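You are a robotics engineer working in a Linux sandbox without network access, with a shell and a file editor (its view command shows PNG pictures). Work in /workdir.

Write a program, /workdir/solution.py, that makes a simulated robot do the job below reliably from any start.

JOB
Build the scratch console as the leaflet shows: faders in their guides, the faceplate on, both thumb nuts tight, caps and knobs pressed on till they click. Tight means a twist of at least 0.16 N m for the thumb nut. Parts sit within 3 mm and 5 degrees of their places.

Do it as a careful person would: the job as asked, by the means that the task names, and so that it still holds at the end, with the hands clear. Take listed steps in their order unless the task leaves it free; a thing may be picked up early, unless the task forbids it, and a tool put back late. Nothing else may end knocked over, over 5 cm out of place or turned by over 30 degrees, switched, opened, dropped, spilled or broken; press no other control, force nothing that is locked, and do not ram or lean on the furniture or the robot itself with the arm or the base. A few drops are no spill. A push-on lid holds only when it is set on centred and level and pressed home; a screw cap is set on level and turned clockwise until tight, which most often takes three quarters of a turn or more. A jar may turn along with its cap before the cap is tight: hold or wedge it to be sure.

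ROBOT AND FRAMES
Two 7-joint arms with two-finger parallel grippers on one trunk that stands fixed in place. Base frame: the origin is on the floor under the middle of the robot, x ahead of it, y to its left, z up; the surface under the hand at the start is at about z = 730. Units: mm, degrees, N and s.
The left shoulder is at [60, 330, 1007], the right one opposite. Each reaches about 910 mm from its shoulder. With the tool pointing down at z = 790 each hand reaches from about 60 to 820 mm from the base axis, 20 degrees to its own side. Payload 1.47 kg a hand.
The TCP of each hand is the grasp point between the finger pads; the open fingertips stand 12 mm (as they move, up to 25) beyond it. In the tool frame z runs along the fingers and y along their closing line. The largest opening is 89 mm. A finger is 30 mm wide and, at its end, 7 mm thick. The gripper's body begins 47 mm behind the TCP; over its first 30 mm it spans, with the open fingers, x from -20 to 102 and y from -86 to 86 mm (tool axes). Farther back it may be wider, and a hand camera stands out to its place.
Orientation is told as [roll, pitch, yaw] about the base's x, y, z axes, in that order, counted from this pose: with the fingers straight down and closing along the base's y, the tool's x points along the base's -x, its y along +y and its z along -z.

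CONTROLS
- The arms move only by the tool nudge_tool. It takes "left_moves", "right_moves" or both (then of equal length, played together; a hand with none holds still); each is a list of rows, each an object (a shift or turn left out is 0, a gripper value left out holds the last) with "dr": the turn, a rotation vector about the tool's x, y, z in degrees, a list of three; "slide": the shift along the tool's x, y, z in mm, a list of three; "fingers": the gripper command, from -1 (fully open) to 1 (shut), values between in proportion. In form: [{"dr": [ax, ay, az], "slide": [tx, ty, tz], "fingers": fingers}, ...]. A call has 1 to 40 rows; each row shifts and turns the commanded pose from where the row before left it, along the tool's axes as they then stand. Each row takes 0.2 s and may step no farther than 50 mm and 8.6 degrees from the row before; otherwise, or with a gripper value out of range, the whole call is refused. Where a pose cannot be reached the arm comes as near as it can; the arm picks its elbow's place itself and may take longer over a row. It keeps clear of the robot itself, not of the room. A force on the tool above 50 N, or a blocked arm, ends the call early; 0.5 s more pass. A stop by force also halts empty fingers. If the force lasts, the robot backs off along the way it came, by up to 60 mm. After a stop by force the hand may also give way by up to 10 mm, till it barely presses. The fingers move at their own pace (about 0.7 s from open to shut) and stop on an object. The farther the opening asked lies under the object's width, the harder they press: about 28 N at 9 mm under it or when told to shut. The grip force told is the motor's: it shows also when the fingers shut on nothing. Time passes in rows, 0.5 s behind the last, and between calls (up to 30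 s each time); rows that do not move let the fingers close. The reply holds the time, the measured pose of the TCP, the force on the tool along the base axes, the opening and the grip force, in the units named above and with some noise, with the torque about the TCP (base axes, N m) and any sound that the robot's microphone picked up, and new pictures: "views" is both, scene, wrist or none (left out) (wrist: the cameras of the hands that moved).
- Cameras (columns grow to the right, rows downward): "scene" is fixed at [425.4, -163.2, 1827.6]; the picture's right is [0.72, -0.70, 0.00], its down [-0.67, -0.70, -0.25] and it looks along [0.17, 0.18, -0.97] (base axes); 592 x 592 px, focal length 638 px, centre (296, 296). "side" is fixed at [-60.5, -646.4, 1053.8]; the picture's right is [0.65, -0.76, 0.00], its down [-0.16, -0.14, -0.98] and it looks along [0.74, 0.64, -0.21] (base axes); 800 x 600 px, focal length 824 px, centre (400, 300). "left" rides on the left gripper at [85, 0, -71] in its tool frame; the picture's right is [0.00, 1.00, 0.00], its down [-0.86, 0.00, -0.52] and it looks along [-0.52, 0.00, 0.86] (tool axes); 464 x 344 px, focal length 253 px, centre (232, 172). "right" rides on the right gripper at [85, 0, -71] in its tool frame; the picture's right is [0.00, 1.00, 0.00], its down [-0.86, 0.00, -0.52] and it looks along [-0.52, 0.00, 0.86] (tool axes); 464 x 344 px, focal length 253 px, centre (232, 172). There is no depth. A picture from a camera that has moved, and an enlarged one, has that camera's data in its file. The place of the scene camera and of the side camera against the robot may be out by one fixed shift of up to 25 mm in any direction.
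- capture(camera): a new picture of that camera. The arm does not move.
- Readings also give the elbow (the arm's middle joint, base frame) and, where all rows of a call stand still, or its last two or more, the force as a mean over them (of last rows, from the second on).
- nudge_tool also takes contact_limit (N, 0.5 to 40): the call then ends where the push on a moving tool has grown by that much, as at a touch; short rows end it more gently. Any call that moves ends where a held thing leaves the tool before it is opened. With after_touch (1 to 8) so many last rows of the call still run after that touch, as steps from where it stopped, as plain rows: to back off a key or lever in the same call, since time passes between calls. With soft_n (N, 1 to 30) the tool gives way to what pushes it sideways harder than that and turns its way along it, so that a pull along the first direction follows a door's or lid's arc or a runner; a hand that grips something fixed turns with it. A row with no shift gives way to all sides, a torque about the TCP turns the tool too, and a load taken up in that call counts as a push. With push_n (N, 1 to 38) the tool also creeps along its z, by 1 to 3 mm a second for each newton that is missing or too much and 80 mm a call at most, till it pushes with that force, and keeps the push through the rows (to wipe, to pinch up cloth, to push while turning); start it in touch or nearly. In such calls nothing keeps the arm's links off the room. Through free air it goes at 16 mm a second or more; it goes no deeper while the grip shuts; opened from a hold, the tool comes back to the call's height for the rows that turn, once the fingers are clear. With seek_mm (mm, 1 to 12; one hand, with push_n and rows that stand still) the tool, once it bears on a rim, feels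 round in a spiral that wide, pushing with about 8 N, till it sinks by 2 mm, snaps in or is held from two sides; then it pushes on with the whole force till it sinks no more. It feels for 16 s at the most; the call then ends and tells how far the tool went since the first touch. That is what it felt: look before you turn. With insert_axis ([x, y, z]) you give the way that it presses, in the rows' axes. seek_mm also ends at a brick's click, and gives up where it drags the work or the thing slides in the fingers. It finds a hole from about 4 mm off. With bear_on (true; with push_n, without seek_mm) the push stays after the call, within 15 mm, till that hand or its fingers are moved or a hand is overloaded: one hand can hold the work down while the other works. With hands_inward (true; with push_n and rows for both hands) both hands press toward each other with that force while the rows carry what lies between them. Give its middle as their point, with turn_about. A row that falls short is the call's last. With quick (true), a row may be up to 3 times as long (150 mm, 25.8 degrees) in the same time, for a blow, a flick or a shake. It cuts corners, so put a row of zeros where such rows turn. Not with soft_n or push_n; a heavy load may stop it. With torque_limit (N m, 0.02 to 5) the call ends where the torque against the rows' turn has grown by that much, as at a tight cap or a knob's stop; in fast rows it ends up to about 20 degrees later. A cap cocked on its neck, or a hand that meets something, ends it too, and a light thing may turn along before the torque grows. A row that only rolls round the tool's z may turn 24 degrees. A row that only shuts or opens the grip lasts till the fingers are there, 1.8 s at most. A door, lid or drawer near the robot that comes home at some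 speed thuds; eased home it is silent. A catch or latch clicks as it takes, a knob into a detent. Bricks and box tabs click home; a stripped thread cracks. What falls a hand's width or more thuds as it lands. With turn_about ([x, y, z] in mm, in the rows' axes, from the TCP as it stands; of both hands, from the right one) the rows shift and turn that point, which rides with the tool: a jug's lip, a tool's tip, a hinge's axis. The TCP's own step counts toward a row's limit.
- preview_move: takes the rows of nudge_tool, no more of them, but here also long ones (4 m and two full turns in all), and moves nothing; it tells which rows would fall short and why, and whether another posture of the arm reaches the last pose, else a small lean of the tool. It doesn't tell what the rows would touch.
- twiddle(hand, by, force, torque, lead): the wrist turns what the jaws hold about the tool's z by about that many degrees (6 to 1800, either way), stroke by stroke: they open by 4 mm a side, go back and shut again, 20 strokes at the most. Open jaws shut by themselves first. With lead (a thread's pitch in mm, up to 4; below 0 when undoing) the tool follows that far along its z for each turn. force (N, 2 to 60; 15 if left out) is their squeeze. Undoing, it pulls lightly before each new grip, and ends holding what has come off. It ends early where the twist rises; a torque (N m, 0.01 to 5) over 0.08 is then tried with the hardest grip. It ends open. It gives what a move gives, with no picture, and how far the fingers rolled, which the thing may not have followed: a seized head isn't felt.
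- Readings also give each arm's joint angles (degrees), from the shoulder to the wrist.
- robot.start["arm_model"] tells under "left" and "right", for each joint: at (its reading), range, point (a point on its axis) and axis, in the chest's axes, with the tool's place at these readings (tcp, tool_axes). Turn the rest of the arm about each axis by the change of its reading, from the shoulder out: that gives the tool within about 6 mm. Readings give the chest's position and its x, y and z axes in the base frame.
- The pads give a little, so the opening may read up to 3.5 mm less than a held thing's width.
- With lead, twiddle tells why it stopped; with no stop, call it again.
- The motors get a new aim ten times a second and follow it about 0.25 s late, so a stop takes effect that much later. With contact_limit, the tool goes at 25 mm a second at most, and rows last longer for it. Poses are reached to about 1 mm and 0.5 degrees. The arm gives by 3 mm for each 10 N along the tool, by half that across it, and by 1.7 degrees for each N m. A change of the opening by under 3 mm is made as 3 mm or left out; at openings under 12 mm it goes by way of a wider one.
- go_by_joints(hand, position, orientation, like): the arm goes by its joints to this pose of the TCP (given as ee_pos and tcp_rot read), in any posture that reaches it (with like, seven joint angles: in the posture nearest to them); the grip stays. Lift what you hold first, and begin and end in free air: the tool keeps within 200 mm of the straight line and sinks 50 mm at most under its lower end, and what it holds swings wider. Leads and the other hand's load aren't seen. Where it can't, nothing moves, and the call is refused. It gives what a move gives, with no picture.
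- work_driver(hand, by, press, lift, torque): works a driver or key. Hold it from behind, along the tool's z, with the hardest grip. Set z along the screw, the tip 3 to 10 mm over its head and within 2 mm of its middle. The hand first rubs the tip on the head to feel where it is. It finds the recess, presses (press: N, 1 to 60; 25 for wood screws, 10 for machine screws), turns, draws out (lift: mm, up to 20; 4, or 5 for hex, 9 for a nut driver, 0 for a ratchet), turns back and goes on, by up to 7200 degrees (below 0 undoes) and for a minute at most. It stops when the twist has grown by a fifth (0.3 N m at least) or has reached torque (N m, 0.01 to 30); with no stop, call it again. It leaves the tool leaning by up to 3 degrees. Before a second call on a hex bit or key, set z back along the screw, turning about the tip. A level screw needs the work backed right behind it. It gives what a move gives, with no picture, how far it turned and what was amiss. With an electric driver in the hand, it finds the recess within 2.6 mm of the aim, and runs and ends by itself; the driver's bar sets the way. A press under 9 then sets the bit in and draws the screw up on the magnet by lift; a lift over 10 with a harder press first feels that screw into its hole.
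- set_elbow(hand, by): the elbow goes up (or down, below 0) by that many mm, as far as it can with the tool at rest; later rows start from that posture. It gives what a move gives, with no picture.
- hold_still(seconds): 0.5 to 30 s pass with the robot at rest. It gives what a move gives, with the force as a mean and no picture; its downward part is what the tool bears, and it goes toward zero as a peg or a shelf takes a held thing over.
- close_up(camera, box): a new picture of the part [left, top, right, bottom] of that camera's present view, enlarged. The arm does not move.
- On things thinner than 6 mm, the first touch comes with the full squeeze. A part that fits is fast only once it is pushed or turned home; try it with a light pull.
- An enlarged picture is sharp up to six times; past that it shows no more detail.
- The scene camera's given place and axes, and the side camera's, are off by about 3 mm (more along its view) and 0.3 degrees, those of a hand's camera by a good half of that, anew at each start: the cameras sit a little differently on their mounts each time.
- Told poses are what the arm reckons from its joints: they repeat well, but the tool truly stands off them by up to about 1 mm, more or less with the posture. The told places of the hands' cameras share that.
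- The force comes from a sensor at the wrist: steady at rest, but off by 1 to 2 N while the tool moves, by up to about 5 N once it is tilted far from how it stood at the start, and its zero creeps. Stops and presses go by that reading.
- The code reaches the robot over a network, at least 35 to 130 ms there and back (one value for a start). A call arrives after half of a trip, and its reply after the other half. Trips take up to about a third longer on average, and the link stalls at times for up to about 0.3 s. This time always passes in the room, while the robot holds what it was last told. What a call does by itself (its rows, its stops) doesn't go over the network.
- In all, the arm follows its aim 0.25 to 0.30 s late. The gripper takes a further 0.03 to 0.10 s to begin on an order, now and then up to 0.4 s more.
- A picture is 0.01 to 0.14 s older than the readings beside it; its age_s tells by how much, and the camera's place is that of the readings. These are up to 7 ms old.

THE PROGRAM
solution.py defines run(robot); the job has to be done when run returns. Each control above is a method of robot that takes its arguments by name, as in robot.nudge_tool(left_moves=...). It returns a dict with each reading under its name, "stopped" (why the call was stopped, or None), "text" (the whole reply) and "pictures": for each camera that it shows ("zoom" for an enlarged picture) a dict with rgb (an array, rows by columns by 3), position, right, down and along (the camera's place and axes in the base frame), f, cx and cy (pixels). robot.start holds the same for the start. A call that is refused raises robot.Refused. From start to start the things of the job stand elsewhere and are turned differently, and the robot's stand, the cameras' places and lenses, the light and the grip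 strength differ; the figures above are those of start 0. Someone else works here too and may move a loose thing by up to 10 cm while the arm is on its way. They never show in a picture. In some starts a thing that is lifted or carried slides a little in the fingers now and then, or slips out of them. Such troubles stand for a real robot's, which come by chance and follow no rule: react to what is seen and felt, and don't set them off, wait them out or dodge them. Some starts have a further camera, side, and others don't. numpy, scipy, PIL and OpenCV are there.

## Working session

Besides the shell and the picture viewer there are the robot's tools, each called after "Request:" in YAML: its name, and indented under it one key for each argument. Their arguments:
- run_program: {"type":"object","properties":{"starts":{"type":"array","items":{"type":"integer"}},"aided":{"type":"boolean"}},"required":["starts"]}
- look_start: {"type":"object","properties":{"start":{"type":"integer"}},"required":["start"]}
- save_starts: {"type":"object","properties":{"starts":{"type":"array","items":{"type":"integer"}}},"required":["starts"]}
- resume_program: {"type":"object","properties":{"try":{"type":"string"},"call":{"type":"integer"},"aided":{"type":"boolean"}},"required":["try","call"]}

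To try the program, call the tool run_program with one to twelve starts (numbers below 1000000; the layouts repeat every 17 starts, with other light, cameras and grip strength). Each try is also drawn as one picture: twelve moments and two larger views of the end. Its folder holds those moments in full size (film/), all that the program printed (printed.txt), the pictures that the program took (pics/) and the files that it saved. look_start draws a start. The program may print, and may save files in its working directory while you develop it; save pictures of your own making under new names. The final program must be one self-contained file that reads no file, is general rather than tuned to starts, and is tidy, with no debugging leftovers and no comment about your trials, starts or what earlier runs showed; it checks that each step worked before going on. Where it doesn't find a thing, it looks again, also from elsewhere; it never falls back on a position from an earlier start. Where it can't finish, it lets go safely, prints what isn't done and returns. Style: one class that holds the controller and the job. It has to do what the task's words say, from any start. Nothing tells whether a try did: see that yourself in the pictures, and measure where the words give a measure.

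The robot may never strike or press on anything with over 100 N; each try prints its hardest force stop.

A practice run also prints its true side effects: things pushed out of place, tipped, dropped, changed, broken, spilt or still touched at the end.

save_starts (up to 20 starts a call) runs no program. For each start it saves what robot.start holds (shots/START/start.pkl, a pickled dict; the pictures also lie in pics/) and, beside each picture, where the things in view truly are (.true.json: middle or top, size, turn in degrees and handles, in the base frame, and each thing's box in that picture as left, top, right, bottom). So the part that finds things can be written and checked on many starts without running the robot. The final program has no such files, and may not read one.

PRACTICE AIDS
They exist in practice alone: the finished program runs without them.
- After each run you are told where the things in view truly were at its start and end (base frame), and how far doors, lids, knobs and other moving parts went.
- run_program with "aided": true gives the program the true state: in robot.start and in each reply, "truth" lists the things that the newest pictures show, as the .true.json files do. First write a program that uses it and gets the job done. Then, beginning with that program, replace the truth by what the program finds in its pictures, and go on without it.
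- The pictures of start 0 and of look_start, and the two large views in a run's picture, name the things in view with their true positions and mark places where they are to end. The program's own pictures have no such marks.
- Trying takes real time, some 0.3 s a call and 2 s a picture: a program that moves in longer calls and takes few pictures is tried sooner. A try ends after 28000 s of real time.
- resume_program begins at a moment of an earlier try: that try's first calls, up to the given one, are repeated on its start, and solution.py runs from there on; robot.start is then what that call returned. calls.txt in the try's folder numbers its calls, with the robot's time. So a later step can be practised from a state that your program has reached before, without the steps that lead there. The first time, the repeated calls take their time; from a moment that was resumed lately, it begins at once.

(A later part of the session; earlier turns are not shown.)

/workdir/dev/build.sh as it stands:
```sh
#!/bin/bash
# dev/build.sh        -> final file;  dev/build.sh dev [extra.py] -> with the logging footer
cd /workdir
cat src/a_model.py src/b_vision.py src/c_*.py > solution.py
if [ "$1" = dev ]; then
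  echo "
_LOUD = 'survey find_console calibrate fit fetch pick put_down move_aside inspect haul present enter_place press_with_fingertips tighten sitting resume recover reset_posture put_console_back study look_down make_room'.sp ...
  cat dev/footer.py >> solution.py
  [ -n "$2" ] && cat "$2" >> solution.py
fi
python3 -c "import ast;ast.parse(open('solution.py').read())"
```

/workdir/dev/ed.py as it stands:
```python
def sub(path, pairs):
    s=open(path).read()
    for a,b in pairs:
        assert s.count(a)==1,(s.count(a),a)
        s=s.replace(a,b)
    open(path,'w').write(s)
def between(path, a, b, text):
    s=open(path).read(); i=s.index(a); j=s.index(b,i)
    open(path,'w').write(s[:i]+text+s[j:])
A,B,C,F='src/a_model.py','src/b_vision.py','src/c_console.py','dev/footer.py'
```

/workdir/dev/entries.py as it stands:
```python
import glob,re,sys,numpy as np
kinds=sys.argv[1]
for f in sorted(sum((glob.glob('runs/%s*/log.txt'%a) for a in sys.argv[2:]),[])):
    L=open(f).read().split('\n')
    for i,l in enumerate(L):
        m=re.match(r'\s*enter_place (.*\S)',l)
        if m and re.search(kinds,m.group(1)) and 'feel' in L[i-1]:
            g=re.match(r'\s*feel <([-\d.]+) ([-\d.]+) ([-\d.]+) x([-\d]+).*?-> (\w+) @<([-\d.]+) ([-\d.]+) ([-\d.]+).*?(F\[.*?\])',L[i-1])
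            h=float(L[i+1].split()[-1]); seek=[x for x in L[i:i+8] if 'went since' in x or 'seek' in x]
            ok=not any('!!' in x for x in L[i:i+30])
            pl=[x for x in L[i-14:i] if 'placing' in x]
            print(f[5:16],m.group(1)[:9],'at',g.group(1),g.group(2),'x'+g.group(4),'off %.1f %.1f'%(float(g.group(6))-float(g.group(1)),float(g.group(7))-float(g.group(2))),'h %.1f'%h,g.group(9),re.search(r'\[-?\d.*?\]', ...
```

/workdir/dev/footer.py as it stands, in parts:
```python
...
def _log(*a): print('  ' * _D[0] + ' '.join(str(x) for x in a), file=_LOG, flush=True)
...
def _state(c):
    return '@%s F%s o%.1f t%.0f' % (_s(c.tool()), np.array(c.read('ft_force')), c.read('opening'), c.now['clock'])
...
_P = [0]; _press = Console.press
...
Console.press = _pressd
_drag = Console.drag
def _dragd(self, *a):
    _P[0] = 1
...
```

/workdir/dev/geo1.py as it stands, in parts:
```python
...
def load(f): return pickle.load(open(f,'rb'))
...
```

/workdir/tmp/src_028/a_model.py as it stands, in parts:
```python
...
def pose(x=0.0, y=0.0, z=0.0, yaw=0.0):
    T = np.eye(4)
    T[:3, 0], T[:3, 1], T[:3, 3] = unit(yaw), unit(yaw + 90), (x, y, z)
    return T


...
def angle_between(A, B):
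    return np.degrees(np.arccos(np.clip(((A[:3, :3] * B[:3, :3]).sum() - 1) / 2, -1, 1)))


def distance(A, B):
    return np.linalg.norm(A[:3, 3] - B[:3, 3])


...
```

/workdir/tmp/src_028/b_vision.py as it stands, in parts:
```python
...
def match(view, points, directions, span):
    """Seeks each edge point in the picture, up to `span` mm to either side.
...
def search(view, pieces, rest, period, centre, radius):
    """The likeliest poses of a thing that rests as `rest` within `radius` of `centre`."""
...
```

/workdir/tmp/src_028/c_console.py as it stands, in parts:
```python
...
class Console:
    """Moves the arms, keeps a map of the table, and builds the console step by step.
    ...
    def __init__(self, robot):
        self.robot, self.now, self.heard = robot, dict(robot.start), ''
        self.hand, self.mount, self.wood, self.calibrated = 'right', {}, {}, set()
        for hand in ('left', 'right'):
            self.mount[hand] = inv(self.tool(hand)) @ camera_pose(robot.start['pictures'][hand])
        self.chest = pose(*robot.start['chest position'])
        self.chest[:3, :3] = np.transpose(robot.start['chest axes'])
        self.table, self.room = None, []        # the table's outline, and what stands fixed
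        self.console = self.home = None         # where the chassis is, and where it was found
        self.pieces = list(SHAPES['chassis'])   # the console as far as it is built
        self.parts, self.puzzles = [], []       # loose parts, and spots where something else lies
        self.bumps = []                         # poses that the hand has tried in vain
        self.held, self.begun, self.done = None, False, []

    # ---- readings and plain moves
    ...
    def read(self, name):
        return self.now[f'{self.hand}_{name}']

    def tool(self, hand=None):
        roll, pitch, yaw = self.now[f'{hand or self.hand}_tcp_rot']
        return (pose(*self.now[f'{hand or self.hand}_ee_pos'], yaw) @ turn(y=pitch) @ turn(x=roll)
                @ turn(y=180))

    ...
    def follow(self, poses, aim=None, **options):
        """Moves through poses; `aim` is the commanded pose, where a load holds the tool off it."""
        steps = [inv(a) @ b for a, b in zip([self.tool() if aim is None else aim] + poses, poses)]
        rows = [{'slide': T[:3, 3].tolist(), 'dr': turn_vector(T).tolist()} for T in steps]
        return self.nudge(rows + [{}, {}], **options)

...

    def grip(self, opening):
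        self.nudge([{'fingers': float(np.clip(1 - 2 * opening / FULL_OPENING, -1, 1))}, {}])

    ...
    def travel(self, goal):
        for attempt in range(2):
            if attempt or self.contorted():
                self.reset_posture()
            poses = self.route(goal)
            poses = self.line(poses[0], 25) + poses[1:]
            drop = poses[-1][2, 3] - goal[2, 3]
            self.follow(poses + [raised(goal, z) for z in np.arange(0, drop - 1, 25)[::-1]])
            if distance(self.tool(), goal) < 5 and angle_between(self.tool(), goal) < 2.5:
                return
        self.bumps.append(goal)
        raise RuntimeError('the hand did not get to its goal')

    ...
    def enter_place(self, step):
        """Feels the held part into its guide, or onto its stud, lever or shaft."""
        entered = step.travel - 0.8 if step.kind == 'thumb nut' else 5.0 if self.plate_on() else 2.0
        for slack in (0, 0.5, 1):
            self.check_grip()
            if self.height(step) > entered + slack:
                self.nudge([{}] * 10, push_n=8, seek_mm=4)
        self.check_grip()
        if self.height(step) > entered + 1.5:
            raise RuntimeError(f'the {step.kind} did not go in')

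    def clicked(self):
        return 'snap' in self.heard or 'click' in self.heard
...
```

```bash
cd /workdir; python3 - <<'E'
import pickle,numpy as np
V=pickle.load(open('runs/028_start66/views.pkl','rb'))
for n in (49,50,51):
    print(n,[t for t in (V[n]['meta']['truth'] or []) if 'crossfader'==t.get('name') or 'chassis' in t.get('name','')][:3] if isinstance(V[n]['meta']['truth'],list) else V[n]['meta']['truth'])
E
n=$(grep -n "enter_place crossfader" runs/028_start68/log.txt | head -1 | cut -d: -f1); sed -n "$((n-10)),$((n+14))p" runs/028_start68/log.txt | cut -c1-170;  n=$(grep -n "enter_place crossfader" runs/028_start71/log.txt | head -1 | cut -d: -f1); sed -n "$((n-10)),$((n+14))p" runs/028_start71/log.txt | cut -c1-170; python3 dev/entries.py 'channel fader$' 022 028
```

```text
49 [{'name': 'crossfader', 'centre': [433.0, 49.0, 864.0], 'size': [28.0, 92.0, 43.0], 'yaw': 179.0, 'tilt': 0, 'foot_top_z': [842.0, 886.0]}, {'name': 'console chassis', 'centre': [517.0, 48.0, 773.0], 'size': [200.0, 250.0, 86.0], 'yaw': -91.0, 'tilt': 0, 'foot_top_z': [730.0, 816.0]}]
50 [{'name': 'crossfader', 'centre': [433.0, 48.0, 864.0], 'size': [28.0, 92.0, 43.0], 'yaw': 179.0, 'tilt': 0, 'foot_top_z': [842.0, 886.0]}, {'name': 'console chassis', 'centre': [517.0, 48.0, 773.0], 'size': [200.0, 250.0, 86.0], 'yaw': -91.0, 'tilt': 0, 'foot_top_z': [730.0, 816.0]}]
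51 [{'name': 'crossfader', 'centre': [429.0, 49.0, 797.0], 'size': [28.0, 92.0, 43.0], 'yaw': 179.0, 'tilt': 12, 'foot_top_z': [773.0, 821.0]}, {'name': 'console chassis', 'centre': [517.0, 47.0, 773.0], 'size': [200.0, 250.0, 86.0], 'yaw': -91.0, 'tilt': 0, 'foot_top_z': [730.0, 816.0]}]
  present crossfader 
    placing -> <-84.0 0.0 43.2 x90> 
    travel <427.1 49.1 881.3 x89> @<426.5 49.7 880.3 x89> F[-0.3 -0.5 -1. ] o28.0 t252 [ 24  18  23 111  -9  53 -37]
      support (view41) <511.1 48.9 729.7 x-0> 0.84 1715
    fit_console -> True 
    check_hold -> True 
    support (view42) <426.4 50.0 842.7 x90> 0.88 352
    feel <427.2 49.5 831.7 x89> 5.00 -> False @<427.6 49.1 831.5 x89> F[ 0.  -0.3 -1.3] o28.0 t256
    feel <427.2 49.5 824.7 x89> 3 -> False @<427.1 49.4 824.3 x89> F[-0.4 -0.1 -1.1] o28.0 t258
    feel <427.2 49.5 809.6 x89> 1.50 3 -> True @<427.3 49.8 819.2 x89> F[-0.7 -0.8 -0.8] o28.0 t259
  enter_place crossfader 
    height -> 8.63 
    >> call 153 ['the right tool went since the first touch: [-0.3, -0.7, -8.4]', 'stopped in row 10 (right hand): it sank and bears again, or is held from two sides; the
    height -> 0.03 
    height -> 0.03 
    height -> 0.03 
  >> call 154 [] @<427.2 49.4 810.5 x89> F[-1.9 -1.4  3.8] o28.0 t263
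  >> call 155 [] @<427.6 49.8 810.6 x89> F[-1.6 -0.8  6.5] o28.0 t264
  >> call 156 [] @<427.6 49.8 810.7 x89> F[-0.5 -0.4 -0.1] o28.0 t266
  grip 35.40 -> None @<427.6 49.7 810.7 x89> F[-0.6 -0.5 -0.3] o35.2 t267
  sitting crossfader (0) 
    support (view43) <427.1 49.2 772.0 x89> 0.90 403
  sitting -> crossfader<427.1 49.2 772.0 x89> 
fit faceplate 
  travel <436.0 -466.8 1000.0 x-20> @<435.9 -466.7 999.1 x-20> F[-0.3 -0.6 -0.3] o35.2 t273 [-11 -15  -8 127  -2  68   2]
  present crossfader 
    placing -> <-84.0 0.0 43.2 x-90> 
    travel <467.2 -0.8 882.2 x89> @<468.1 -0.4 882.8 x89> F[ 0.3  0.2 -1. ] o28.1 t250 [ 38  16   1 112   0  53 -50]
      support (view49) <551.2 -2.2 730.3 x-1> 0.89 1828
    fit_console -> True 
    check_hold -> True 
    support (view50) <468.3 0.1 844.8 x-91> 0.93 338
    feel <467.0 -0.7 832.5 x89> 5.00 -> False @<466.8 -0.9 832.6 x89> F[-0.1 -0.3 -1. ] o28.1 t254
    feel <467.0 -0.7 825.5 x89> 3 -> False @<467.2 0.0 825.5 x89> F[ 0.3  0.  -1. ] o28.1 t256
    feel <467.0 -0.7 810.4 x89> 1.50 3 -> True @<467.0 0.1 820.3 x89> F[ 0.   0.1 -0.9] o28.1 t257
  enter_place crossfader 
    height -> 8.85 
    >> call 149 ['the right tool went since the first touch: [-0.7, 0.6, -0.6]'] @<466.7 0.2 811.1 x90> F[4.4 3.1 5.2] o28.1 t275
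    height -> -0.34 
    height -> -0.34 
    height -> -0.34 
  >> call 150 [] @<466.7 0.2 811.0 x90> F[3.  1.7 8.8] o28.1 t276
  >> call 151 [] @<466.7 0.2 811.0 x90> F[ 2.8  2.2 11.6] o28.1 t277
  >> call 152 [] @<466.7 0.1 811.1 x90> F[4.3 2.9 5.3] o28.1 t279
  grip 35.40 -> None @<466.7 0.2 811.1 x90> F[ 0.5  0.3 -0.2] o35.2 t281
  sitting crossfader (0) 
    support (view51) <467.2 -0.5 773.7 x89> 0.90 400
  sitting -> crossfader<467.2 -0.5 773.7 x89> 
fit faceplate 
  travel <435.9 -466.9 1000.0 x-20> @<437.3 -466.3 1001.6 x-20> F[ 0.6  0.5 -0.4] o35.2 t287 [  3 -15 -20 126  -6  68   5]
022_start58 channel f at 461.0 154.5 x-1 off -0.3 0.4 h -0.2 F[0.2 0.3 1.6]  
022_start58 channel f at 459.0 44.6 x-1 off 0.3 -0.3 h 8.6 F[-0.3 -0.4 -0.4] [-0.8, -0.2, -1.1] 
022_start59 channel f at 572.3 4.0 x-0 off 0.1 0.2 h 8.1 F[ 0.3  0.6 -0.1] [-1.2, -0.1, -1.0] 
022_start59 channel f at 571.9 -105.6 x-0 off 0.4 -0.1 h 8.8 F[0.  0.2 0.2] [-0.4, -0.2, -8.4] 
022_start60 channel f at 570.7 3.9 x-0 off 0.0 0.0 h -0.5 F[-0.4 -0.3  1.6]  
022_start60 channel f at 571.2 -105.7 x-0 off 0.0 0.0 h 8.3 F[ 0.3 -0.1 -0.2] [-0.4, -0.3, -8.2] 
022_start61 channel f at 509.8 102.5 x-1 off 0.5 -0.2 h 8.5 F[-0.2 -0.2 -0.4] [-1.3, -0.1, -0.5] 
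022_start61 channel f at 507.6 -7.1 x-1 off -0.3 0.1 h 8.1 F[-0.5 -0.2 -0.5] [-0.8, -1.3, 0.4] 
022_start62 channel f at 452.9 153.2 x-1 off 0.0 0.2 h 0.1 F[-0.5  0.2  0.2]  
022_start62 channel f at 450.4 43.7 x-1 off -0.2 0.1 h 0.6 F[-0.4  0.3  0.2]  
022_start63 channel f at 542.2 52.8 x-1 off 0.2 -0.1 h 2.6 F[-0.6 -0.3 -0.2] [-0.4, -0.4, -0.7] 
022_start63 channel f at 541.0 -56.9 x-1 off 0.5 0.3 h -0.2 F[-0.7 -0.3  0.2]  
028_start64 channel f at 546.2 52.4 x-2 off 0.4 0.4 h -0.1 F[-0.4 -0.2  0.5]  
028_start64 channel f at 544.6 -57.2 x-2 off -0.1 -0.3 h 1.1 F[-0.9 -0.2 -0.4]  
028_start65 channel f at 531.7 53.0 x-2 off 0.6 -0.1 h 2.2 F[0.2 0.1 0.6] [-1.2, -0.6, -0.1] 
028_start65 channel f at 529.7 -57.1 x-2 off 0.0 0.0 h 9.2 F[-0.4 -0.1 -0.4] [-1.0, -0.5, 0.0] 
028_start66 channel f at 508.5 103.5 x-1 off 0.3 0.6 h 8.3 F[-0.5 -0.6  0.1] [-1.1, -1.2, -0.2] 
028_start66 channel f at 506.8 -6.5 x-1 off 0.2 0.3 h 1.9 F[ 0.  -0.2  0.2]  
028_start67 channel f at 507.5 102.9 x-1 off -0.5 0.3 h -0.1 F[ 0.4  0.7 -0.7]  
028_start67 channel f at 506.8 -6.8 x-1 off -0.2 0.0 h 8.0 F[ 0.5  0.4 -0.9] [-0.7, -0.1, -0.1] 
028_start68 channel f at 504.5 103.7 x-0 off -0.1 0.2 h -0.2 F[-0.5 -0.5  1.9]  
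028_start68 channel f at 502.1 -6.1 x-0 off -0.3 0.1 h 0.3 F[-0.5  0.2 -0.7]  
028_start69 channel f at 503.9 103.6 x-1 off 0.1 0.1 h 0.1 F[-1.  -0.7 -0.5]  
028_start69 channel f at 502.2 -6.7 x-1 off 0.3 0.1 h 0.7 F[-1.1  0.2  0.1]  
028_start70 channel f at 573.6 4.9 x0 off 0.0 0.1 h 0.1 F[-0.1  0.   0.3]  
028_start70 channel f at 573.0 -105.2 x0 off 0.4 0.2 h -0.2 F[-0.3  0.   0.7]  
028_start71 channel f at 544.0 52.9 x-1 off -0.2 0.4 h 0.2 F[ 0.7 -0.1  0.1]  
028_start71 channel f at 541.4 -57.1 x-1 off 0.2 0.2 h 0.5 F[0.4 0.1 2.6]  
028_start72 channel f at 505.4 103.1 x-0 off 0.5 0.1 h -0.2 F[-0.8 -0.4  2.7]  
028_start72 channel f at 504.1 -7.0 x-0 off 0.0 -0.1 h 0.1 F[-0.3 -0.5  0.6]  
```

```bash
cd /workdir; cat > dev/seeks.py <<'E'
import glob,re,sys,numpy as np,collections
R=collections.defaultdict(list); N=collections.Counter()
for f in sorted(sum((glob.glob('runs/%s*/log.txt'%a) for a in sys.argv[1:]),[])):
    L=open(f).read().split('\n')
    for i,l in enumerate(L):
        m=re.match(r'\s*enter_place (.*\S)',l)
        if not m: continue
        k=m.group(1); N[k]+=1; h=float(L[i+1].split()[-1]) if 'height' in L[i+1] else np.nan
        S=[]
        for x in L[i+1:i+14]:
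            if not x.startswith('    '): break
            S.append(x)
        seeks=[x for x in S if 'went since' in x]
        if seeks:
            x=seeks[-1]; F=np.array(re.search(r'F\[(.*?)\]',x).group(1).split(),float); w=re.search(r'touch: \[(.*?)\]',seeks[0]).group(1).split(',')
            hs=[float(y.split()[-1]) for y in S if 'height' in y]
            R[k].append('%s h%.1f>%.1f n%d dz%s side%.0f %s'%(f[5:16].replace('_start','/'),h,hs[-1],len(seeks),w[2].strip(),np.hypot(*F[:2]),'' if 'stopped in row' in x else 'T'))
for k in R: print(k,len(R[k]),'of',N[k]); print('  '+' | '.join(R[k]))
E
python3 dev/seeks.py 021 022 028
```

```text
filter knob 23 of 36
  021/52 h13.1>1.0 n1 dz-11.7 side1  | 021/53 h12.4>1.3 n1 dz0.2 side2  | 021/54 h12.9>1.6 n1 dz0.1 side1  | 021/57 h12.0>1.1 n1 dz0.1 side1  | 021/57 h13.1>1.7 n1 dz0.2 side1  | 022/59 h12.8>1.2 n1 dz0.1 side1  | 022/59 h12.8>1.3 n1 dz-11.5 side1  | 022/60 h12.7>1.0 n1 dz-11.5 side1  | 022/60 h12.3>1.1 n1 dz-11.5 side0  | 022/61 h12.8>1.4 n1 dz0.1 side2  | 022/62 h13.2>1.5 n1 dz-0.1 side1  | 028/65 h13.6>1.6 n1 dz-11.9 side1  | 028/65 h12.8>1.7 n1 dz0.0 side0  | 028/66 h12.3>0.9 n1 dz0.2 side0  | 028/67 h12.3>1.3 n1 dz0.2 side1  | 028/68 h10.2>1.6 n1 dz0.1 side1  | 028/68 h12.3>1.2 n1 dz0.2 side0  | 028/69 h11.8>1.2 n1 dz0.0 side0  | 028/69 h14.2>1.4 n1 dz-0.2 side4 T | 028/70 h12.1>1.5 n1 dz0.1 side1  | 028/70 h13.1>1.3 n1 dz-0.1 side0  | 028/71 h13.1>1.5 n1 dz0.2 side1  | 028/72 h13.2>1.2 n1 dz-11.6 side2 
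channel fader 15 of 41
  021/53 h7.5>-0.9 n1 dz-0.3 side7 T | 021/54 h8.6>-0.2 n1 dz-8.8 side1  | 021/57 h8.4>-0.9 n1 dz-0.8 side5 T | 021/57 h7.8>-1.4 n1 dz-0.9 side5 T | 022/58 h8.6>-1.0 n1 dz-1.1 side6 T | 022/59 h8.1>-1.2 n1 dz-1.0 side1 T | 022/59 h8.8>0.1 n1 dz-8.4 side1  | 022/60 h8.3>0.0 n1 dz-8.2 side1  | 022/61 h8.5>-0.8 n1 dz-0.5 side11 T | 022/61 h8.1>-0.1 n1 dz0.4 side1  | 022/63 h2.6>-1.5 n1 dz-0.7 side2 T | 028/65 h2.2>1.9 n1 dz-0.1 side4 T | 028/65 h9.2>0.7 n1 dz0.0 side11 T | 028/66 h8.3>-0.3 n1 dz-0.2 side3 T | 028/67 h8.0>-0.8 n1 dz-0.1 side4 T
crossfader 13 of 22
  021/53 h9.3>-0.3 n1 dz-8.7 side1  | 021/57 h9.2>-0.7 n1 dz-1.2 side3 T | 022/60 h9.5>0.9 n1 dz-8.4 side0  | 022/61 h8.3>-0.1 n1 dz-0.6 side2 T | 022/63 h9.7>-1.3 n1 dz-1.3 side9 T | 028/65 h9.4>0.9 n1 dz0.2 side9 T | 028/66 h9.1>0.2 n1 dz-0.6 side12 T | 028/66 h9.8>1.4 n2 dz-6.6 side0  | 028/67 h8.8>-0.5 n1 dz-0.9 side12 T | 028/68 h8.6>0.0 n1 dz-8.4 side1  | 028/69 h7.7>-0.5 n1 dz-0.2 side11 T | 028/69 h3.5>-0.1 n1 dz-1.1 side0  | 028/71 h8.8>-0.3 n1 dz-0.6 side5 T
master knob 6 of 18
  021/53 h13.3>1.7 n1 dz0.1 side2  | 022/59 h13.1>1.3 n1 dz-0.1 side1  | 028/65 h13.5>1.6 n1 dz-11.8 side0  | 028/67 h13.0>1.2 n1 dz-11.8 side0  | 028/68 h8.2>1.2 n1 dz0.0 side1  | 028/70 h8.1>1.5 n1 dz-0.2 side0 
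faceplate 9 of 19
  021/57 h19.6>-0.3 n1 dz-17.6 side1  | 022/59 h20.0>0.2 n1 dz-0.3 side2  | 022/61 h19.5>-2.5 n1 dz-3.1 side6 T | 022/62 h20.3>0.5 n1 dz-18.5 side1  | 022/63 h19.7>0.8 n1 dz-9.9 side1  | 028/64 h10.6>-0.9 n1 dz-1.5 side5 T | 028/65 h9.9>-1.0 n1 dz-1.4 side6 T | 028/67 h19.9>0.6 n1 dz-18.2 side0  | 028/68 h10.4>0.3 n1 dz-0.3 side0 
crossfader cap 5 of 18
  021/57 h12.0>1.9 n1 dz0.8 side1  | 022/59 h13.3>1.2 n1 dz-12.4 side2  | 028/65 h11.1>1.0 n1 dz0.5 side2  | 028/66 h11.9>1.6 n1 dz0.5 side1  | 028/71 h11.8>1.4 n1 dz0.5 side1 
thumb nut 1 of 37
  022/59 h8.0>7.6 n1 dz-0.3 side1 
channel cap 6 of 36
  022/59 h11.4>1.2 n1 dz0.6 side2  | 028/64 h12.0>1.0 n1 dz0.2 side12 T | 028/66 h12.5>1.3 n1 dz-10.9 side1  | 028/67 h13.0>1.3 n1 dz-11.7 side0  | 028/69 h12.8>1.2 n1 dz0.2 side8 T | 028/69 h11.2>0.2 n1 dz0.1 side11 T
```

```bash
cd /workdir; cat > tmp/e5.py <<'E'
import sys; sys.path.insert(0,'dev')
from ed import *
sub(C,[('''            if distance(self.tool(), goal) < 5 and angle_between(self.tool(), goal) < 2.5:
                return
''','''            if distance(self.tool(), goal) < 5 and angle_between(self.tool(), goal) < 2.5:
                self.unloaded = np.array(self.read('ft_force'))
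                return
'''),
('''        self.held, self.begun, self.done = None, False, []
''','''        self.unloaded = np.zeros(3)             # what the force sensor last read in free air
        self.held, self.begun, self.done = None, False, []
'''),
('''    def grip(self, opening):
''','''    def give_way(self):
        """Yields until the hand no longer pushes on anything."""
        for _ in range(6):
            push, aim = self.read('ft_force') - self.unloaded, self.tool()
            if np.linalg.norm(push) < 2.5:
                return
            self.follow([pose(*push * (0.15, 0.15, 0.25)) @ aim], aim)

    def grip(self, opening):
'''),
('''            raise RuntimeError(f'the {step.kind} did not go in')
''','''            raise RuntimeError(f'the {step.kind} did not go in')
        self.give_way()
''')])
sub(F,[('''_drag = Console.drag
''','''_give = Console.give_way
def _gived(self, *a):
    _P[0] = 1; _log('give_way', _state(self))
    try: return _give(self, *a)
    finally: _P[0] = 0; _log('gave', _state(self))
Console.give_way = _gived
_drag = Console.drag
''')])
E
python3 tmp/e5.py
rm -rf tmp/src_029; cp -r src tmp/src_029; dev/build.sh dev
```

```text
(no output)
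```

Request:
run_program:
  starts: [66,67,69,73,74,75,76,77,78,79,80,81]
  aided: true

```text
start 66: the program ran to its end; ended at 1135 s after 499 calls; force stops 0; side effects: none; picture: runs/029_start66/film.png
truly, at the start (base frame, mm): channel fader middle [459.0, -155.0, 751.0], turned 57.0 degrees; channel fader middle [612.0, -87.0, 751.0], turned 90.0 degrees; crossfader middle [362.0, -118.0, 751.0], turned 140.0 degrees; faceplate middle [588.0, 352.0, 740.0], turned -147.0 degrees; channel fader cap middle [694.0, -185.0, 736.0], turned -54.0 degrees; channel fader cap middle [412.0, -259.0, 736.0], turned 158.0 degrees; crossfader cap middle [434.0, -96.0, 736.0], turned -95.0 degrees; thumb nut middle [487.0, -304.0, 739.0], turned 1.0 degrees; thumb nut middle [529.0, -257.0, 739.0], turned 117.0 degrees; filter knob middle [356.0, -286.0, 740.0], turned 40.0 degrees; master knob middle [611.0, -399.0, 740.0], turned 112.0 degrees; filter knob middle [517.0, -81.0, 740.0], turned -159.0 degrees; console chassis middle [580.0, 50.0, 773.0], turned -90.0 degrees
truly, at the end (base frame, mm): channel fader middle [575.0, 102.0, 794.0], turned 89.0 degrees; channel fader middle [573.0, -7.0, 794.0], turned 89.0 degrees; crossfader middle [499.0, 49.0, 794.0], turned 179.0 degrees; faceplate middle [583.0, 48.0, 806.0], turned -91.0 degrees; channel fader cap middle [573.0, -7.0, 812.0], turned -91.0 degrees; channel fader cap middle [575.0, 102.0, 812.0], turned -91.0 degrees; crossfader cap middle [499.0, 49.0, 812.0], turned -1.0 degrees; thumb nut middle [686.0, -34.0, 807.0], turned -3.0 degrees; thumb nut middle [479.0, 129.0, 807.0], turned 138.0 degrees; filter knob middle [661.0, 94.0, 811.0], turned 87.0 degrees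; master knob middle [661.0, 46.0, 811.0], turned 156.0 degrees; filter knob middle [660.0, -2.0, 811.0], turned 92.0 degrees
The console is built.
calls 499 views 126 clock 1135 cpu 58 real 1129 MB 154

start 67: the program ran to its end; ended at 1284 s after 590 calls; force stops 0; side effects: none; picture: runs/029_start67/film.png
truly, at the start (base frame, mm): channel fader middle [449.0, -94.0, 751.0], turned -100.0 degrees; channel fader middle [588.0, -163.0, 751.0], turned 119.0 degrees; crossfader middle [381.0, -326.0, 751.0], turned -89.0 degrees; faceplate middle [613.0, 391.0, 740.0], turned -99.0 degrees; channel fader cap middle [688.0, -83.0, 736.0], turned 7.0 degrees; channel fader cap middle [716.0, -175.0, 736.0], turned -137.0 degrees; crossfader cap middle [668.0, -315.0, 736.0], turned 174.0 degrees; thumb nut middle [468.0, -316.0, 739.0], turned -145.0 degrees; thumb nut middle [653.0, -232.0, 739.0], turned 100.0 degrees; filter knob middle [348.0, -203.0, 740.0], turned 115.0 degrees; master knob middle [627.0, -100.0, 740.0], turned -79.0 degrees; filter knob middle [544.0, -219.0, 740.0], turned 1.0 degrees; console chassis middle [580.0, 50.0, 773.0], turned -90.0 degrees
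truly, at the end (base frame, mm): channel fader middle [569.0, 106.0, 794.0], turned -89.0 degrees; channel fader middle [570.0, -3.0, 794.0], turned 91.0 degrees; crossfader middle [494.0, 51.0, 794.0], turned 1.0 degrees; faceplate middle [579.0, 52.0, 806.0], turned -89.0 degrees; channel fader cap middle [570.0, -3.0, 812.0], turned 91.0 degrees; crossfader cap middle [494.0, 51.0, 812.0], turned 1.0 degrees; thumb nut middle [684.0, -27.0, 807.0], turned -140.0 degrees; thumb nut middle [472.0, 131.0, 807.0], turned 124.0 degrees; filter knob middle [655.0, 100.0, 811.0], turned -135.0 degrees; master knob middle [656.0, 52.0, 811.0], turned -124.0 degrees; filter knob middle [656.0, 4.0, 811.0], turned -29.0 degrees
!! t274 travel: stopped in row 9 (right hand): the held thing left the tool; the commanded pose is now the
!! t1035 travel: stopped in row 4 (right hand): the held thing left the tool; the commanded pose is now the
The console is built.
calls 584 views 153 clock 1284 cpu 65 real 1161 MB 169

start 69: the program ran to its end; ended at 1188 s after 513 calls; force stops 0; side effects: none; picture: runs/029_start69/film.png
truly, at the start (base frame, mm): channel fader middle [503.0, 110.0, 751.0], turned 1.0 degrees; channel fader middle [464.0, -356.0, 751.0], turned -172.0 degrees; crossfader middle [683.0, -272.0, 751.0], turned 25.0 degrees; faceplate middle [714.0, 415.0, 740.0], turned 125.0 degrees; channel fader cap middle [710.0, -160.0, 736.0], turned -75.0 degrees; channel fader cap middle [559.0, -224.0, 736.0], turned 10.0 degrees; crossfader cap middle [454.0, -104.0, 736.0], turned -148.0 degrees; thumb nut middle [630.0, -359.0, 739.0], turned -8.0 degrees; thumb nut middle [857.0, -283.0, 739.0], turned 118.0 degrees; filter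 knob middle [580.0, -323.0, 740.0], turned -29.0 degrees; master knob middle [638.0, -190.0, 740.0], turned 125.0 degrees; filter knob middle [439.0, -47.0, 740.0], turned 41.0 degrees; console chassis middle [680.0, 50.0, 773.0], turned -90.0 degrees
truly, at the end (base frame, mm): channel fader middle [672.0, -3.0, 794.0], turned -91.0 degrees; channel fader middle [673.0, 107.0, 794.0], turned -91.0 degrees; crossfader middle [598.0, 53.0, 794.0], turned 179.0 degrees; faceplate middle [681.0, 52.0, 806.0], turned -91.0 degrees; channel fader cap middle [672.0, -3.0, 812.0], turned -90.0 degrees; channel fader cap middle [673.0, 107.0, 812.0], turned -90.0 degrees; crossfader cap middle [598.0, 53.0, 812.0], turned -1.0 degrees; thumb nut middle [786.0, -29.0, 807.0], turned -7.0 degrees; thumb nut middle [577.0, 133.0, 807.0], turned 108.0 degrees; filter knob middle [759.0, 3.0, 811.0], turned -44.0 degrees; master knob middle [759.0, 51.0, 811.0], turned 138.0 degrees; filter knob middle [760.0, 99.0, 811.0], turned 42.0 degrees
The console is built.
calls 513 views 122 clock 1188 cpu 56 real 1141 MB 166

start 73: the program ran to its end; ended at 1068 s after 431 calls; force stops 0; side effects: none; picture: runs/029_start73/film.png
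truly, at the start (base frame, mm): channel fader middle [727.0, -284.0, 751.0], turned -71.0 degrees; channel fader middle [610.0, -296.0, 751.0], turned -85.0 degrees; crossfader middle [477.0, -227.0, 751.0], turned 22.0 degrees; faceplate middle [638.0, 292.0, 740.0], turned 171.0 degrees; channel fader cap middle [486.0, 79.0, 736.0], turned 75.0 degrees; channel fader cap middle [737.0, -149.0, 736.0], turned -43.0 degrees; crossfader cap middle [568.0, -240.0, 736.0], turned 167.0 degrees; thumb nut middle [546.0, -346.0, 739.0], turned -116.0 degrees; thumb nut middle [491.0, -531.0, 739.0], turned -35.0 degrees; filter knob middle [568.0, -510.0, 740.0], turned -66.0 degrees; master knob middle [414.0, -222.0, 740.0], turned -131.0 degrees; filter knob middle [614.0, -386.0, 740.0], turned -139.0 degrees; console chassis middle [580.0, -50.0, 773.0], turned -90.0 degrees
truly, at the end (base frame, mm): channel fader middle [572.0, -105.0, 794.0], turned -90.0 degrees; channel fader middle [572.0, 5.0, 794.0], turned -90.0 degrees; crossfader middle [496.0, -50.0, 794.0], turned -180.0 degrees; faceplate middle [580.0, -50.0, 806.0], turned -90.0 degrees; channel fader cap middle [572.0, 5.0, 812.0], turned 90.0 degrees; channel fader cap middle [572.0, -105.0, 812.0], turned -90.0 degrees; crossfader cap middle [496.0, -50.0, 812.0], turned 180.0 degrees; thumb nut middle [475.0, 30.0, 807.0], turned -93.0 degrees; thumb nut middle [685.0, -130.0, 807.0], turned -21.0 degrees; filter knob middle [658.0, -2.0, 811.0], turned -19.0 degrees; master knob middle [658.0, -50.0, 811.0], turned -113.0 degrees; filter knob middle [658.0, -98.0, 811.0], turned -139.0 degrees
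The console is built.
calls 431 views 118 clock 1068 cpu 65 real 1072 MB 152

start 74: the program ran to its end; ended at 1506 s after 582 calls; force stops 0; side effects: none; picture: runs/029_start74/film.png
truly, at the start (base frame, mm): channel fader middle [676.0, -454.0, 751.0], turned 74.0 degrees; channel fader middle [725.0, -327.0, 751.0], turned 45.0 degrees; crossfader middle [715.0, -527.0, 751.0], turned 69.0 degrees; faceplate middle [635.0, 250.0, 740.0], turned 19.0 degrees; channel fader cap middle [557.0, -215.0, 736.0], turned -65.0 degrees; channel fader cap middle [391.0, -300.0, 736.0], turned -173.0 degrees; crossfader cap middle [470.0, -416.0, 736.0], turned -170.0 degrees; thumb nut middle [578.0, -367.0, 739.0], turned 84.0 degrees; thumb nut middle [570.0, -322.0, 739.0], turned 161.0 degrees; filter knob middle [558.0, -265.0, 740.0], turned -160.0 degrees; master knob middle [338.0, -178.0, 740.0], turned 49.0 degrees; filter knob middle [504.0, -491.0, 740.0], turned -128.0 degrees; console chassis middle [630.0, -50.0, 773.0], turned -90.0 degrees
truly, at the end (base frame, mm): channel fader middle [619.0, 7.0, 794.0], turned 91.0 degrees; channel fader middle [621.0, -102.0, 794.0], turned 91.0 degrees; crossfader middle [545.0, -49.0, 794.0], turned -179.0 degrees; faceplate middle [628.0, -47.0, 806.0], turned -89.0 degrees; channel fader cap middle [621.0, -102.0, 812.0], turned -89.0 degrees; channel fader cap middle [619.0, 7.0, 812.0], turned 91.0 degrees; crossfader cap middle [545.0, -49.0, 812.0], turned 1.0 degrees; thumb nut middle [522.0, 31.0, 807.0], turned 107.0 degrees; thumb nut middle [735.0, -126.0, 807.0], turned -170.0 degrees; filter knob middle [707.0, -94.0, 811.0], turned -173.0 degrees; master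 knob middle [706.0, -46.0, 811.0], turned 50.0 degrees; filter knob middle [705.0, 2.0, 811.0], turned -80.0 degrees
The console is built.
calls 582 views 167 clock 1506 cpu 264 real 1434 MB 171

start 75: the program ran to its end; ended at 1097 s after 509 calls; force stops 0; side effects: none; picture: runs/029_start75/film.png
truly, at the start (base frame, mm): channel fader middle [791.0, -77.0, 751.0], turned -102.0 degrees; channel fader middle [670.0, -84.0, 751.0], turned -26.0 degrees; crossfader middle [671.0, -178.0, 751.0], turned 117.0 degrees; faceplate middle [689.0, 437.0, 740.0], turned -128.0 degrees; channel fader cap middle [563.0, -220.0, 736.0], turned -97.0 degrees; channel fader cap middle [558.0, -277.0, 736.0], turned -10.0 degrees; crossfader cap middle [407.0, 51.0, 736.0], turned 110.0 degrees; thumb nut middle [727.0, -246.0, 739.0], turned 2.0 degrees; thumb nut middle [533.0, -64.0, 739.0], turned -72.0 degrees; filter knob middle [759.0, -174.0, 740.0], turned -142.0 degrees; master knob middle [811.0, -198.0, 740.0], turned -150.0 degrees; filter knob middle [594.0, -71.0, 740.0], turned -178.0 degrees; console chassis middle [680.0, 100.0, 773.0], turned -90.0 degrees
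truly, at the end (base frame, mm): channel fader middle [670.0, 44.0, 794.0], turned -91.0 degrees; channel fader middle [672.0, 153.0, 794.0], turned -91.0 degrees; crossfader middle [596.0, 100.0, 794.0], turned 179.0 degrees; faceplate middle [680.0, 98.0, 806.0], turned -91.0 degrees; channel fader cap middle [672.0, 153.0, 812.0], turned -91.0 degrees; channel fader cap middle [670.0, 44.0, 812.0], turned -91.0 degrees; crossfader cap middle [596.0, 100.0, 812.0], turned 179.0 degrees; thumb nut middle [576.0, 181.0, 807.0], turned 39.0 degrees; thumb nut middle [782.0, 16.0, 807.0], turned -112.0 degrees; filter knob middle [756.0, 49.0, 811.0], turned -40.0 degrees; master knob middle [757.0, 97.0, 811.0], turned -93.0 degrees; filter knob middle [758.0, 145.0, 811.0], turned 180.0 degrees
The console is built.
calls 509 views 116 clock 1097 cpu 54 real 1091 MB 151

start 76: the program ran to its end; ended at 1104 s after 464 calls; force stops 0; side effects: none; picture: runs/029_start76/film.png
truly, at the start (base frame, mm): channel fader middle [724.0, -421.0, 751.0], turned 145.0 degrees; channel fader middle [730.0, -199.0, 751.0], turned -72.0 degrees; crossfader middle [482.0, -548.0, 751.0], turned -90.0 degrees; faceplate middle [580.0, 287.0, 740.0], turned 56.0 degrees; channel fader cap middle [519.0, 89.0, 736.0], turned -54.0 degrees; channel fader cap middle [450.0, -301.0, 736.0], turned -114.0 degrees; crossfader cap middle [520.0, -250.0, 736.0], turned 70.0 degrees; thumb nut middle [286.0, -97.0, 739.0], turned -44.0 degrees; thumb nut middle [394.0, -254.0, 739.0], turned -23.0 degrees; filter knob middle [652.0, -244.0, 740.0], turned 25.0 degrees; master knob middle [402.0, -166.0, 740.0], turned -118.0 degrees; filter knob middle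 [475.0, -218.0, 740.0], turned 164.0 degrees; console chassis middle [580.0, -50.0, 773.0], turned -90.0 degrees
truly, at the end (base frame, mm): channel fader middle [572.0, 5.0, 794.0], turned 90.0 degrees; channel fader middle [572.0, -105.0, 794.0], turned -90.0 degrees; crossfader middle [496.0, -49.0, 794.0], turned 0.0 degrees; faceplate middle [580.0, -50.0, 806.0], turned -90.0 degrees; channel fader cap middle [572.0, -105.0, 812.0], turned -90.0 degrees; channel fader cap middle [572.0, 5.0, 812.0], turned 90.0 degrees; crossfader cap middle [496.0, -49.0, 812.0], turned -180.0 degrees; thumb nut middle [685.0, -130.0, 807.0], turned -100.0 degrees; thumb nut middle [475.0, 30.0, 807.0], turned -15.0 degrees; filter knob middle [658.0, -98.0, 811.0], turned -5.0 degrees; master knob middle [658.0, -50.0, 811.0], turned -111.0 degrees; filter knob middle [658.0, -2.0, 811.0], turned 168.0 degrees
The console is built.
calls 464 views 128 clock 1104 cpu 58 real 1049 MB 161

start 77: the program ran to its end; ended at 1125 s after 480 calls; force stops 0; side effects: none; picture: runs/029_start77/film.png
truly, at the start (base frame, mm): channel fader middle [425.0, -326.0, 751.0], turned 134.0 degrees; channel fader middle [534.0, -412.0, 751.0], turned -46.0 degrees; crossfader middle [631.0, -349.0, 751.0], turned 44.0 degrees; faceplate middle [389.0, 192.0, 740.0], turned 84.0 degrees; channel fader cap middle [456.0, -479.0, 736.0], turned 55.0 degrees; channel fader cap middle [520.0, -272.0, 736.0], turned -55.0 degrees; crossfader cap middle [611.0, -520.0, 736.0], turned -168.0 degrees; thumb nut middle [398.0, -121.0, 739.0], turned -134.0 degrees; thumb nut middle [449.0, -251.0, 739.0], turned -24.0 degrees; filter knob middle [416.0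, -29.0, 740.0], turned 37.0 degrees; master knob middle [617.0, -476.0, 740.0], turned -114.0 degrees; filter knob middle [782.0, -290.0, 740.0], turned -87.0 degrees; console chassis middle [580.0, -50.0, 773.0], turned -90.0 degrees
truly, at the end (base frame, mm): channel fader middle [572.0, 5.0, 794.0], turned 90.0 degrees; channel fader middle [572.0, -105.0, 794.0], turned -90.0 degrees; crossfader middle [496.0, -50.0, 794.0], turned -180.0 degrees; faceplate middle [580.0, -50.0, 806.0], turned -90.0 degrees; channel fader cap middle [572.0, 5.0, 812.0], turned 90.0 degrees; channel fader cap middle [572.0, -105.0, 812.0], turned -90.0 degrees; crossfader cap middle [496.0, -50.0, 812.0], turned 0.0 degrees; thumb nut middle [475.0, 30.0, 807.0], turned -138.0 degrees; thumb nut middle [685.0, -130.0, 807.0], turned -60.0 degrees; filter knob middle [658.0, -2.0, 811.0], turned 69.0 degrees; master knob middle [658.0, -50.0, 811.0], turned -71.0 degrees; filter knob middle [658.0, -98.0, 811.0], turned -71.0 degrees
!! t153 feel: stopped in row 6 (right hand): the held thing left the tool; the commanded pose is now the
!! t332 feel: stopped in row 6 (right hand): the held thing left the tool; the commanded pose is now the
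!! t852 travel: stopped in row 6 (right hand): the held thing left the tool; the commanded pose is now the
The console is built.
calls 480 views 135 clock 1125 cpu 71 real 1103 MB 164

start 78: the program ran to its end; ended at 1161 s after 497 calls; force stops 0; side effects: none; picture: runs/029_start78/film.png
truly, at the start (base frame, mm): channel fader middle [688.0, -108.0, 751.0], turned 140.0 degrees; channel fader middle [640.0, -300.0, 751.0], turned 65.0 degrees; crossfader middle [379.0, -322.0, 751.0], turned -172.0 degrees; faceplate middle [484.0, 337.0, 740.0], turned -11.0 degrees; channel fader cap middle [589.0, -136.0, 736.0], turned -128.0 degrees; channel fader cap middle [697.0, -187.0, 736.0], turned 58.0 degrees; crossfader cap middle [487.0, -120.0, 736.0], turned 103.0 degrees; thumb nut middle [638.0, -215.0, 739.0], turned 126.0 degrees; thumb nut middle [554.0, -206.0, 739.0], turned 27.0 degrees; filter knob middle [541.0, -126.0, 740.0], turned -61.0 degrees; master knob middle [422.0, -207.0, 740.0], turned 44.0 degrees; filter knob middle [558.0, -262.0, 740.0], turned -101.0 degrees; console chassis middle [580.0, 50.0, 773.0], turned -90.0 degrees
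truly, at the end (base frame, mm): channel fader middle [571.0, -4.0, 794.0], turned 90.0 degrees; channel fader middle [570.0, 105.0, 794.0], turned 90.0 degrees; crossfader middle [495.0, 50.0, 794.0], turned 0.0 degrees; faceplate middle [579.0, 50.0, 806.0], turned -90.0 degrees; channel fader cap middle [570.0, 105.0, 812.0], turned 90.0 degrees; channel fader cap middle [571.0, -4.0, 812.0], turned -90.0 degrees; crossfader cap middle [495.0, 50.0, 812.0], turned -180.0 degrees; thumb nut middle [473.0, 130.0, 807.0], turned 151.0 degrees; thumb nut middle [684.0, -29.0, 807.0], turned 17.0 degrees; filter knob middle [657.0, 3.0, 811.0], turned -86.0 degrees; master knob middle [657.0, 51.0, 811.0], turned 58.0 degrees; filter knob middle [656.0, 99.0, 811.0], turned -69.0 degrees
The console is built.
calls 497 views 125 clock 1161 cpu 61 real 1124 MB 155

start 79: the program ran to its end; ended at 1208 s after 526 calls; force stops 0; side effects: none; picture: runs/029_start79/film.png
truly, at the start (base frame, mm): channel fader middle [508.0, -68.0, 751.0], turned 178.0 degrees; channel fader middle [614.0, -209.0, 751.0], turned 109.0 degrees; crossfader middle [730.0, -321.0, 751.0], turned 134.0 degrees; faceplate middle [589.0, 449.0, 740.0], turned -57.0 degrees; channel fader cap middle [718.0, -191.0, 736.0], turned 36.0 degrees; channel fader cap middle [567.0, -114.0, 736.0], turned 71.0 degrees; crossfader cap middle [424.0, 132.0, 736.0], turned 67.0 degrees; thumb nut middle [413.0, 2.0, 739.0], turned 108.0 degrees; thumb nut middle [701.0, -94.0, 739.0], turned -72.0 degrees; filter knob middle [797.0, 26.0, 740.0], turned 166.0 degrees; master knob middle [521.0, -305.0, 740.0], turned -50.0 degrees; filter knob middle [748.0, -51.0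, 740.0], turned 118.0 degrees; console chassis middle [630.0, 100.0, 773.0], turned -90.0 degrees
truly, at the end (base frame, mm): channel fader middle [622.0, 154.0, 794.0], turned 88.0 degrees; channel fader middle [618.0, 45.0, 794.0], turned 88.0 degrees; crossfader middle [545.0, 102.0, 794.0], turned 178.0 degrees; faceplate middle [629.0, 100.0, 806.0], turned -92.0 degrees; channel fader cap middle [618.0, 45.0, 812.0], turned 88.0 degrees; channel fader cap middle [622.0, 154.0, 812.0], turned 88.0 degrees; crossfader cap middle [545.0, 102.0, 812.0], turned 178.0 degrees; thumb nut middle [730.0, 15.0, 807.0], turned 81.0 degrees; thumb nut middle [526.0, 183.0, 807.0], turned -56.0 degrees; filter knob middle [704.0, 48.0, 811.0], turned 57.0 degrees; master knob middle [706.0, 96.0, 811.0], turned -1.0 degrees; filter knob middle [708.0, 144.0, 811.0], turned 154.0 degrees
The console is built.
calls 526 views 122 clock 1208 cpu 59 real 1181 MB 152

start 80: the program ran to its end; ended at 1100 s after 464 calls; force stops 0; side effects: none; picture: runs/029_start80/film.png
truly, at the start (base frame, mm): channel fader middle [645.0, -194.0, 751.0], turned 66.0 degrees; channel fader middle [644.0, -450.0, 751.0], turned -14.0 degrees; crossfader middle [671.0, -334.0, 751.0], turned -39.0 degrees; faceplate middle [562.0, 327.0, 740.0], turned -154.0 degrees; channel fader cap middle [535.0, -141.0, 736.0], turned 154.0 degrees; channel fader cap middle [531.0, -268.0, 736.0], turned 51.0 degrees; crossfader cap middle [592.0, -267.0, 736.0], turned 131.0 degrees; thumb nut middle [570.0, -219.0, 739.0], turned -156.0 degrees; thumb nut middle [404.0, -221.0, 739.0], turned -126.0 degrees; filter knob middle [512.0, -219.0, 740.0], turned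 90.0 degrees; master knob middle [418.0, -6.0, 740.0], turned 4.0 degrees; filter knob middle [475.0, -429.0, 740.0], turned -8.0 degrees; console chassis middle [580.0, 0.0, 773.0], turned -90.0 degrees
truly, at the end (base frame, mm): channel fader middle [571.0, -51.0, 794.0], turned 90.0 degrees; channel fader middle [571.0, 58.0, 794.0], turned -90.0 degrees; crossfader middle [496.0, 3.0, 794.0], turned 0.0 degrees; faceplate middle [580.0, 3.0, 806.0], turned -90.0 degrees; channel fader cap middle [571.0, -51.0, 812.0], turned -90.0 degrees; channel fader cap middle [571.0, 58.0, 812.0], turned 90.0 degrees; crossfader cap middle [496.0, 3.0, 812.0], turned 180.0 degrees; thumb nut middle [474.0, 83.0, 807.0], turned -149.0 degrees; thumb nut middle [684.0, -77.0, 807.0], turned -149.0 degrees; filter knob middle [657.0, -45.0, 811.0], turned 61.0 degrees; master knob middle [657.0, 3.0, 811.0], turned 4.0 degrees; filter knob middle [657.0, 51.0, 811.0], turned 38.0 degrees
!! t851 pick: the crossfader cap is not between the fingers
The console is built.
calls 464 views 122 clock 1100 cpu 61 real 1052 MB 161

start 81: the program ran to its end; ended at 1102 s after 474 calls; force stops 0; side effects: none; picture: runs/029_start81/film.png
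truly, at the start (base frame, mm): channel fader middle [778.0, -310.0, 751.0], turned 7.0 degrees; channel fader middle [649.0, -276.0, 751.0], turned 138.0 degrees; crossfader middle [542.0, -427.0, 751.0], turned 109.0 degrees; faceplate middle [559.0, 298.0, 740.0], turned -98.0 degrees; channel fader cap middle [583.0, -137.0, 736.0], turned -24.0 degrees; channel fader cap middle [609.0, -181.0, 736.0], turned 8.0 degrees; crossfader cap middle [564.0, -341.0, 736.0], turned 10.0 degrees; thumb nut middle [837.0, -358.0, 739.0], turned -46.0 degrees; thumb nut middle [544.0, -255.0, 739.0], turned 176.0 degrees; filter knob middle [511.0, -145.0, 740.0], turned 66.0 degrees; master knob middle [425.0, -94.0, 740.0], turned -22.0 degrees; filter knob middle [652.0, -177.0, 740.0], turned -62.0 degrees; console chassis middle [630.0, 0.0, 773.0], turned -90.0 degrees
truly, at the end (base frame, mm): channel fader middle [618.0, -53.0, 794.0], turned -89.0 degrees; channel fader middle [616.0, 57.0, 794.0], turned 91.0 degrees; crossfader middle [542.0, 1.0, 794.0], turned -179.0 degrees; faceplate middle [626.0, 3.0, 806.0], turned -89.0 degrees; channel fader cap middle [616.0, 57.0, 812.0], turned -89.0 degrees; channel fader cap middle [618.0, -53.0, 812.0], turned -89.0 degrees; crossfader cap middle [542.0, 1.0, 812.0], turned -179.0 degrees; thumb nut middle [519.0, 80.0, 807.0], turned -54.0 degrees; thumb nut middle [732.0, -76.0, 807.0], turned 131.0 degrees; filter knob middle [703.0, 51.0, 811.0], turned 23.0 degrees; master knob middle [704.0, 3.0, 811.0], turned -20.0 degrees; filter knob middle [704.0, -45.0, 811.0], turned -90.0 degrees
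The console is built.
calls 474 views 117 clock 1102 cpu 56 real 1100 MB 163
```

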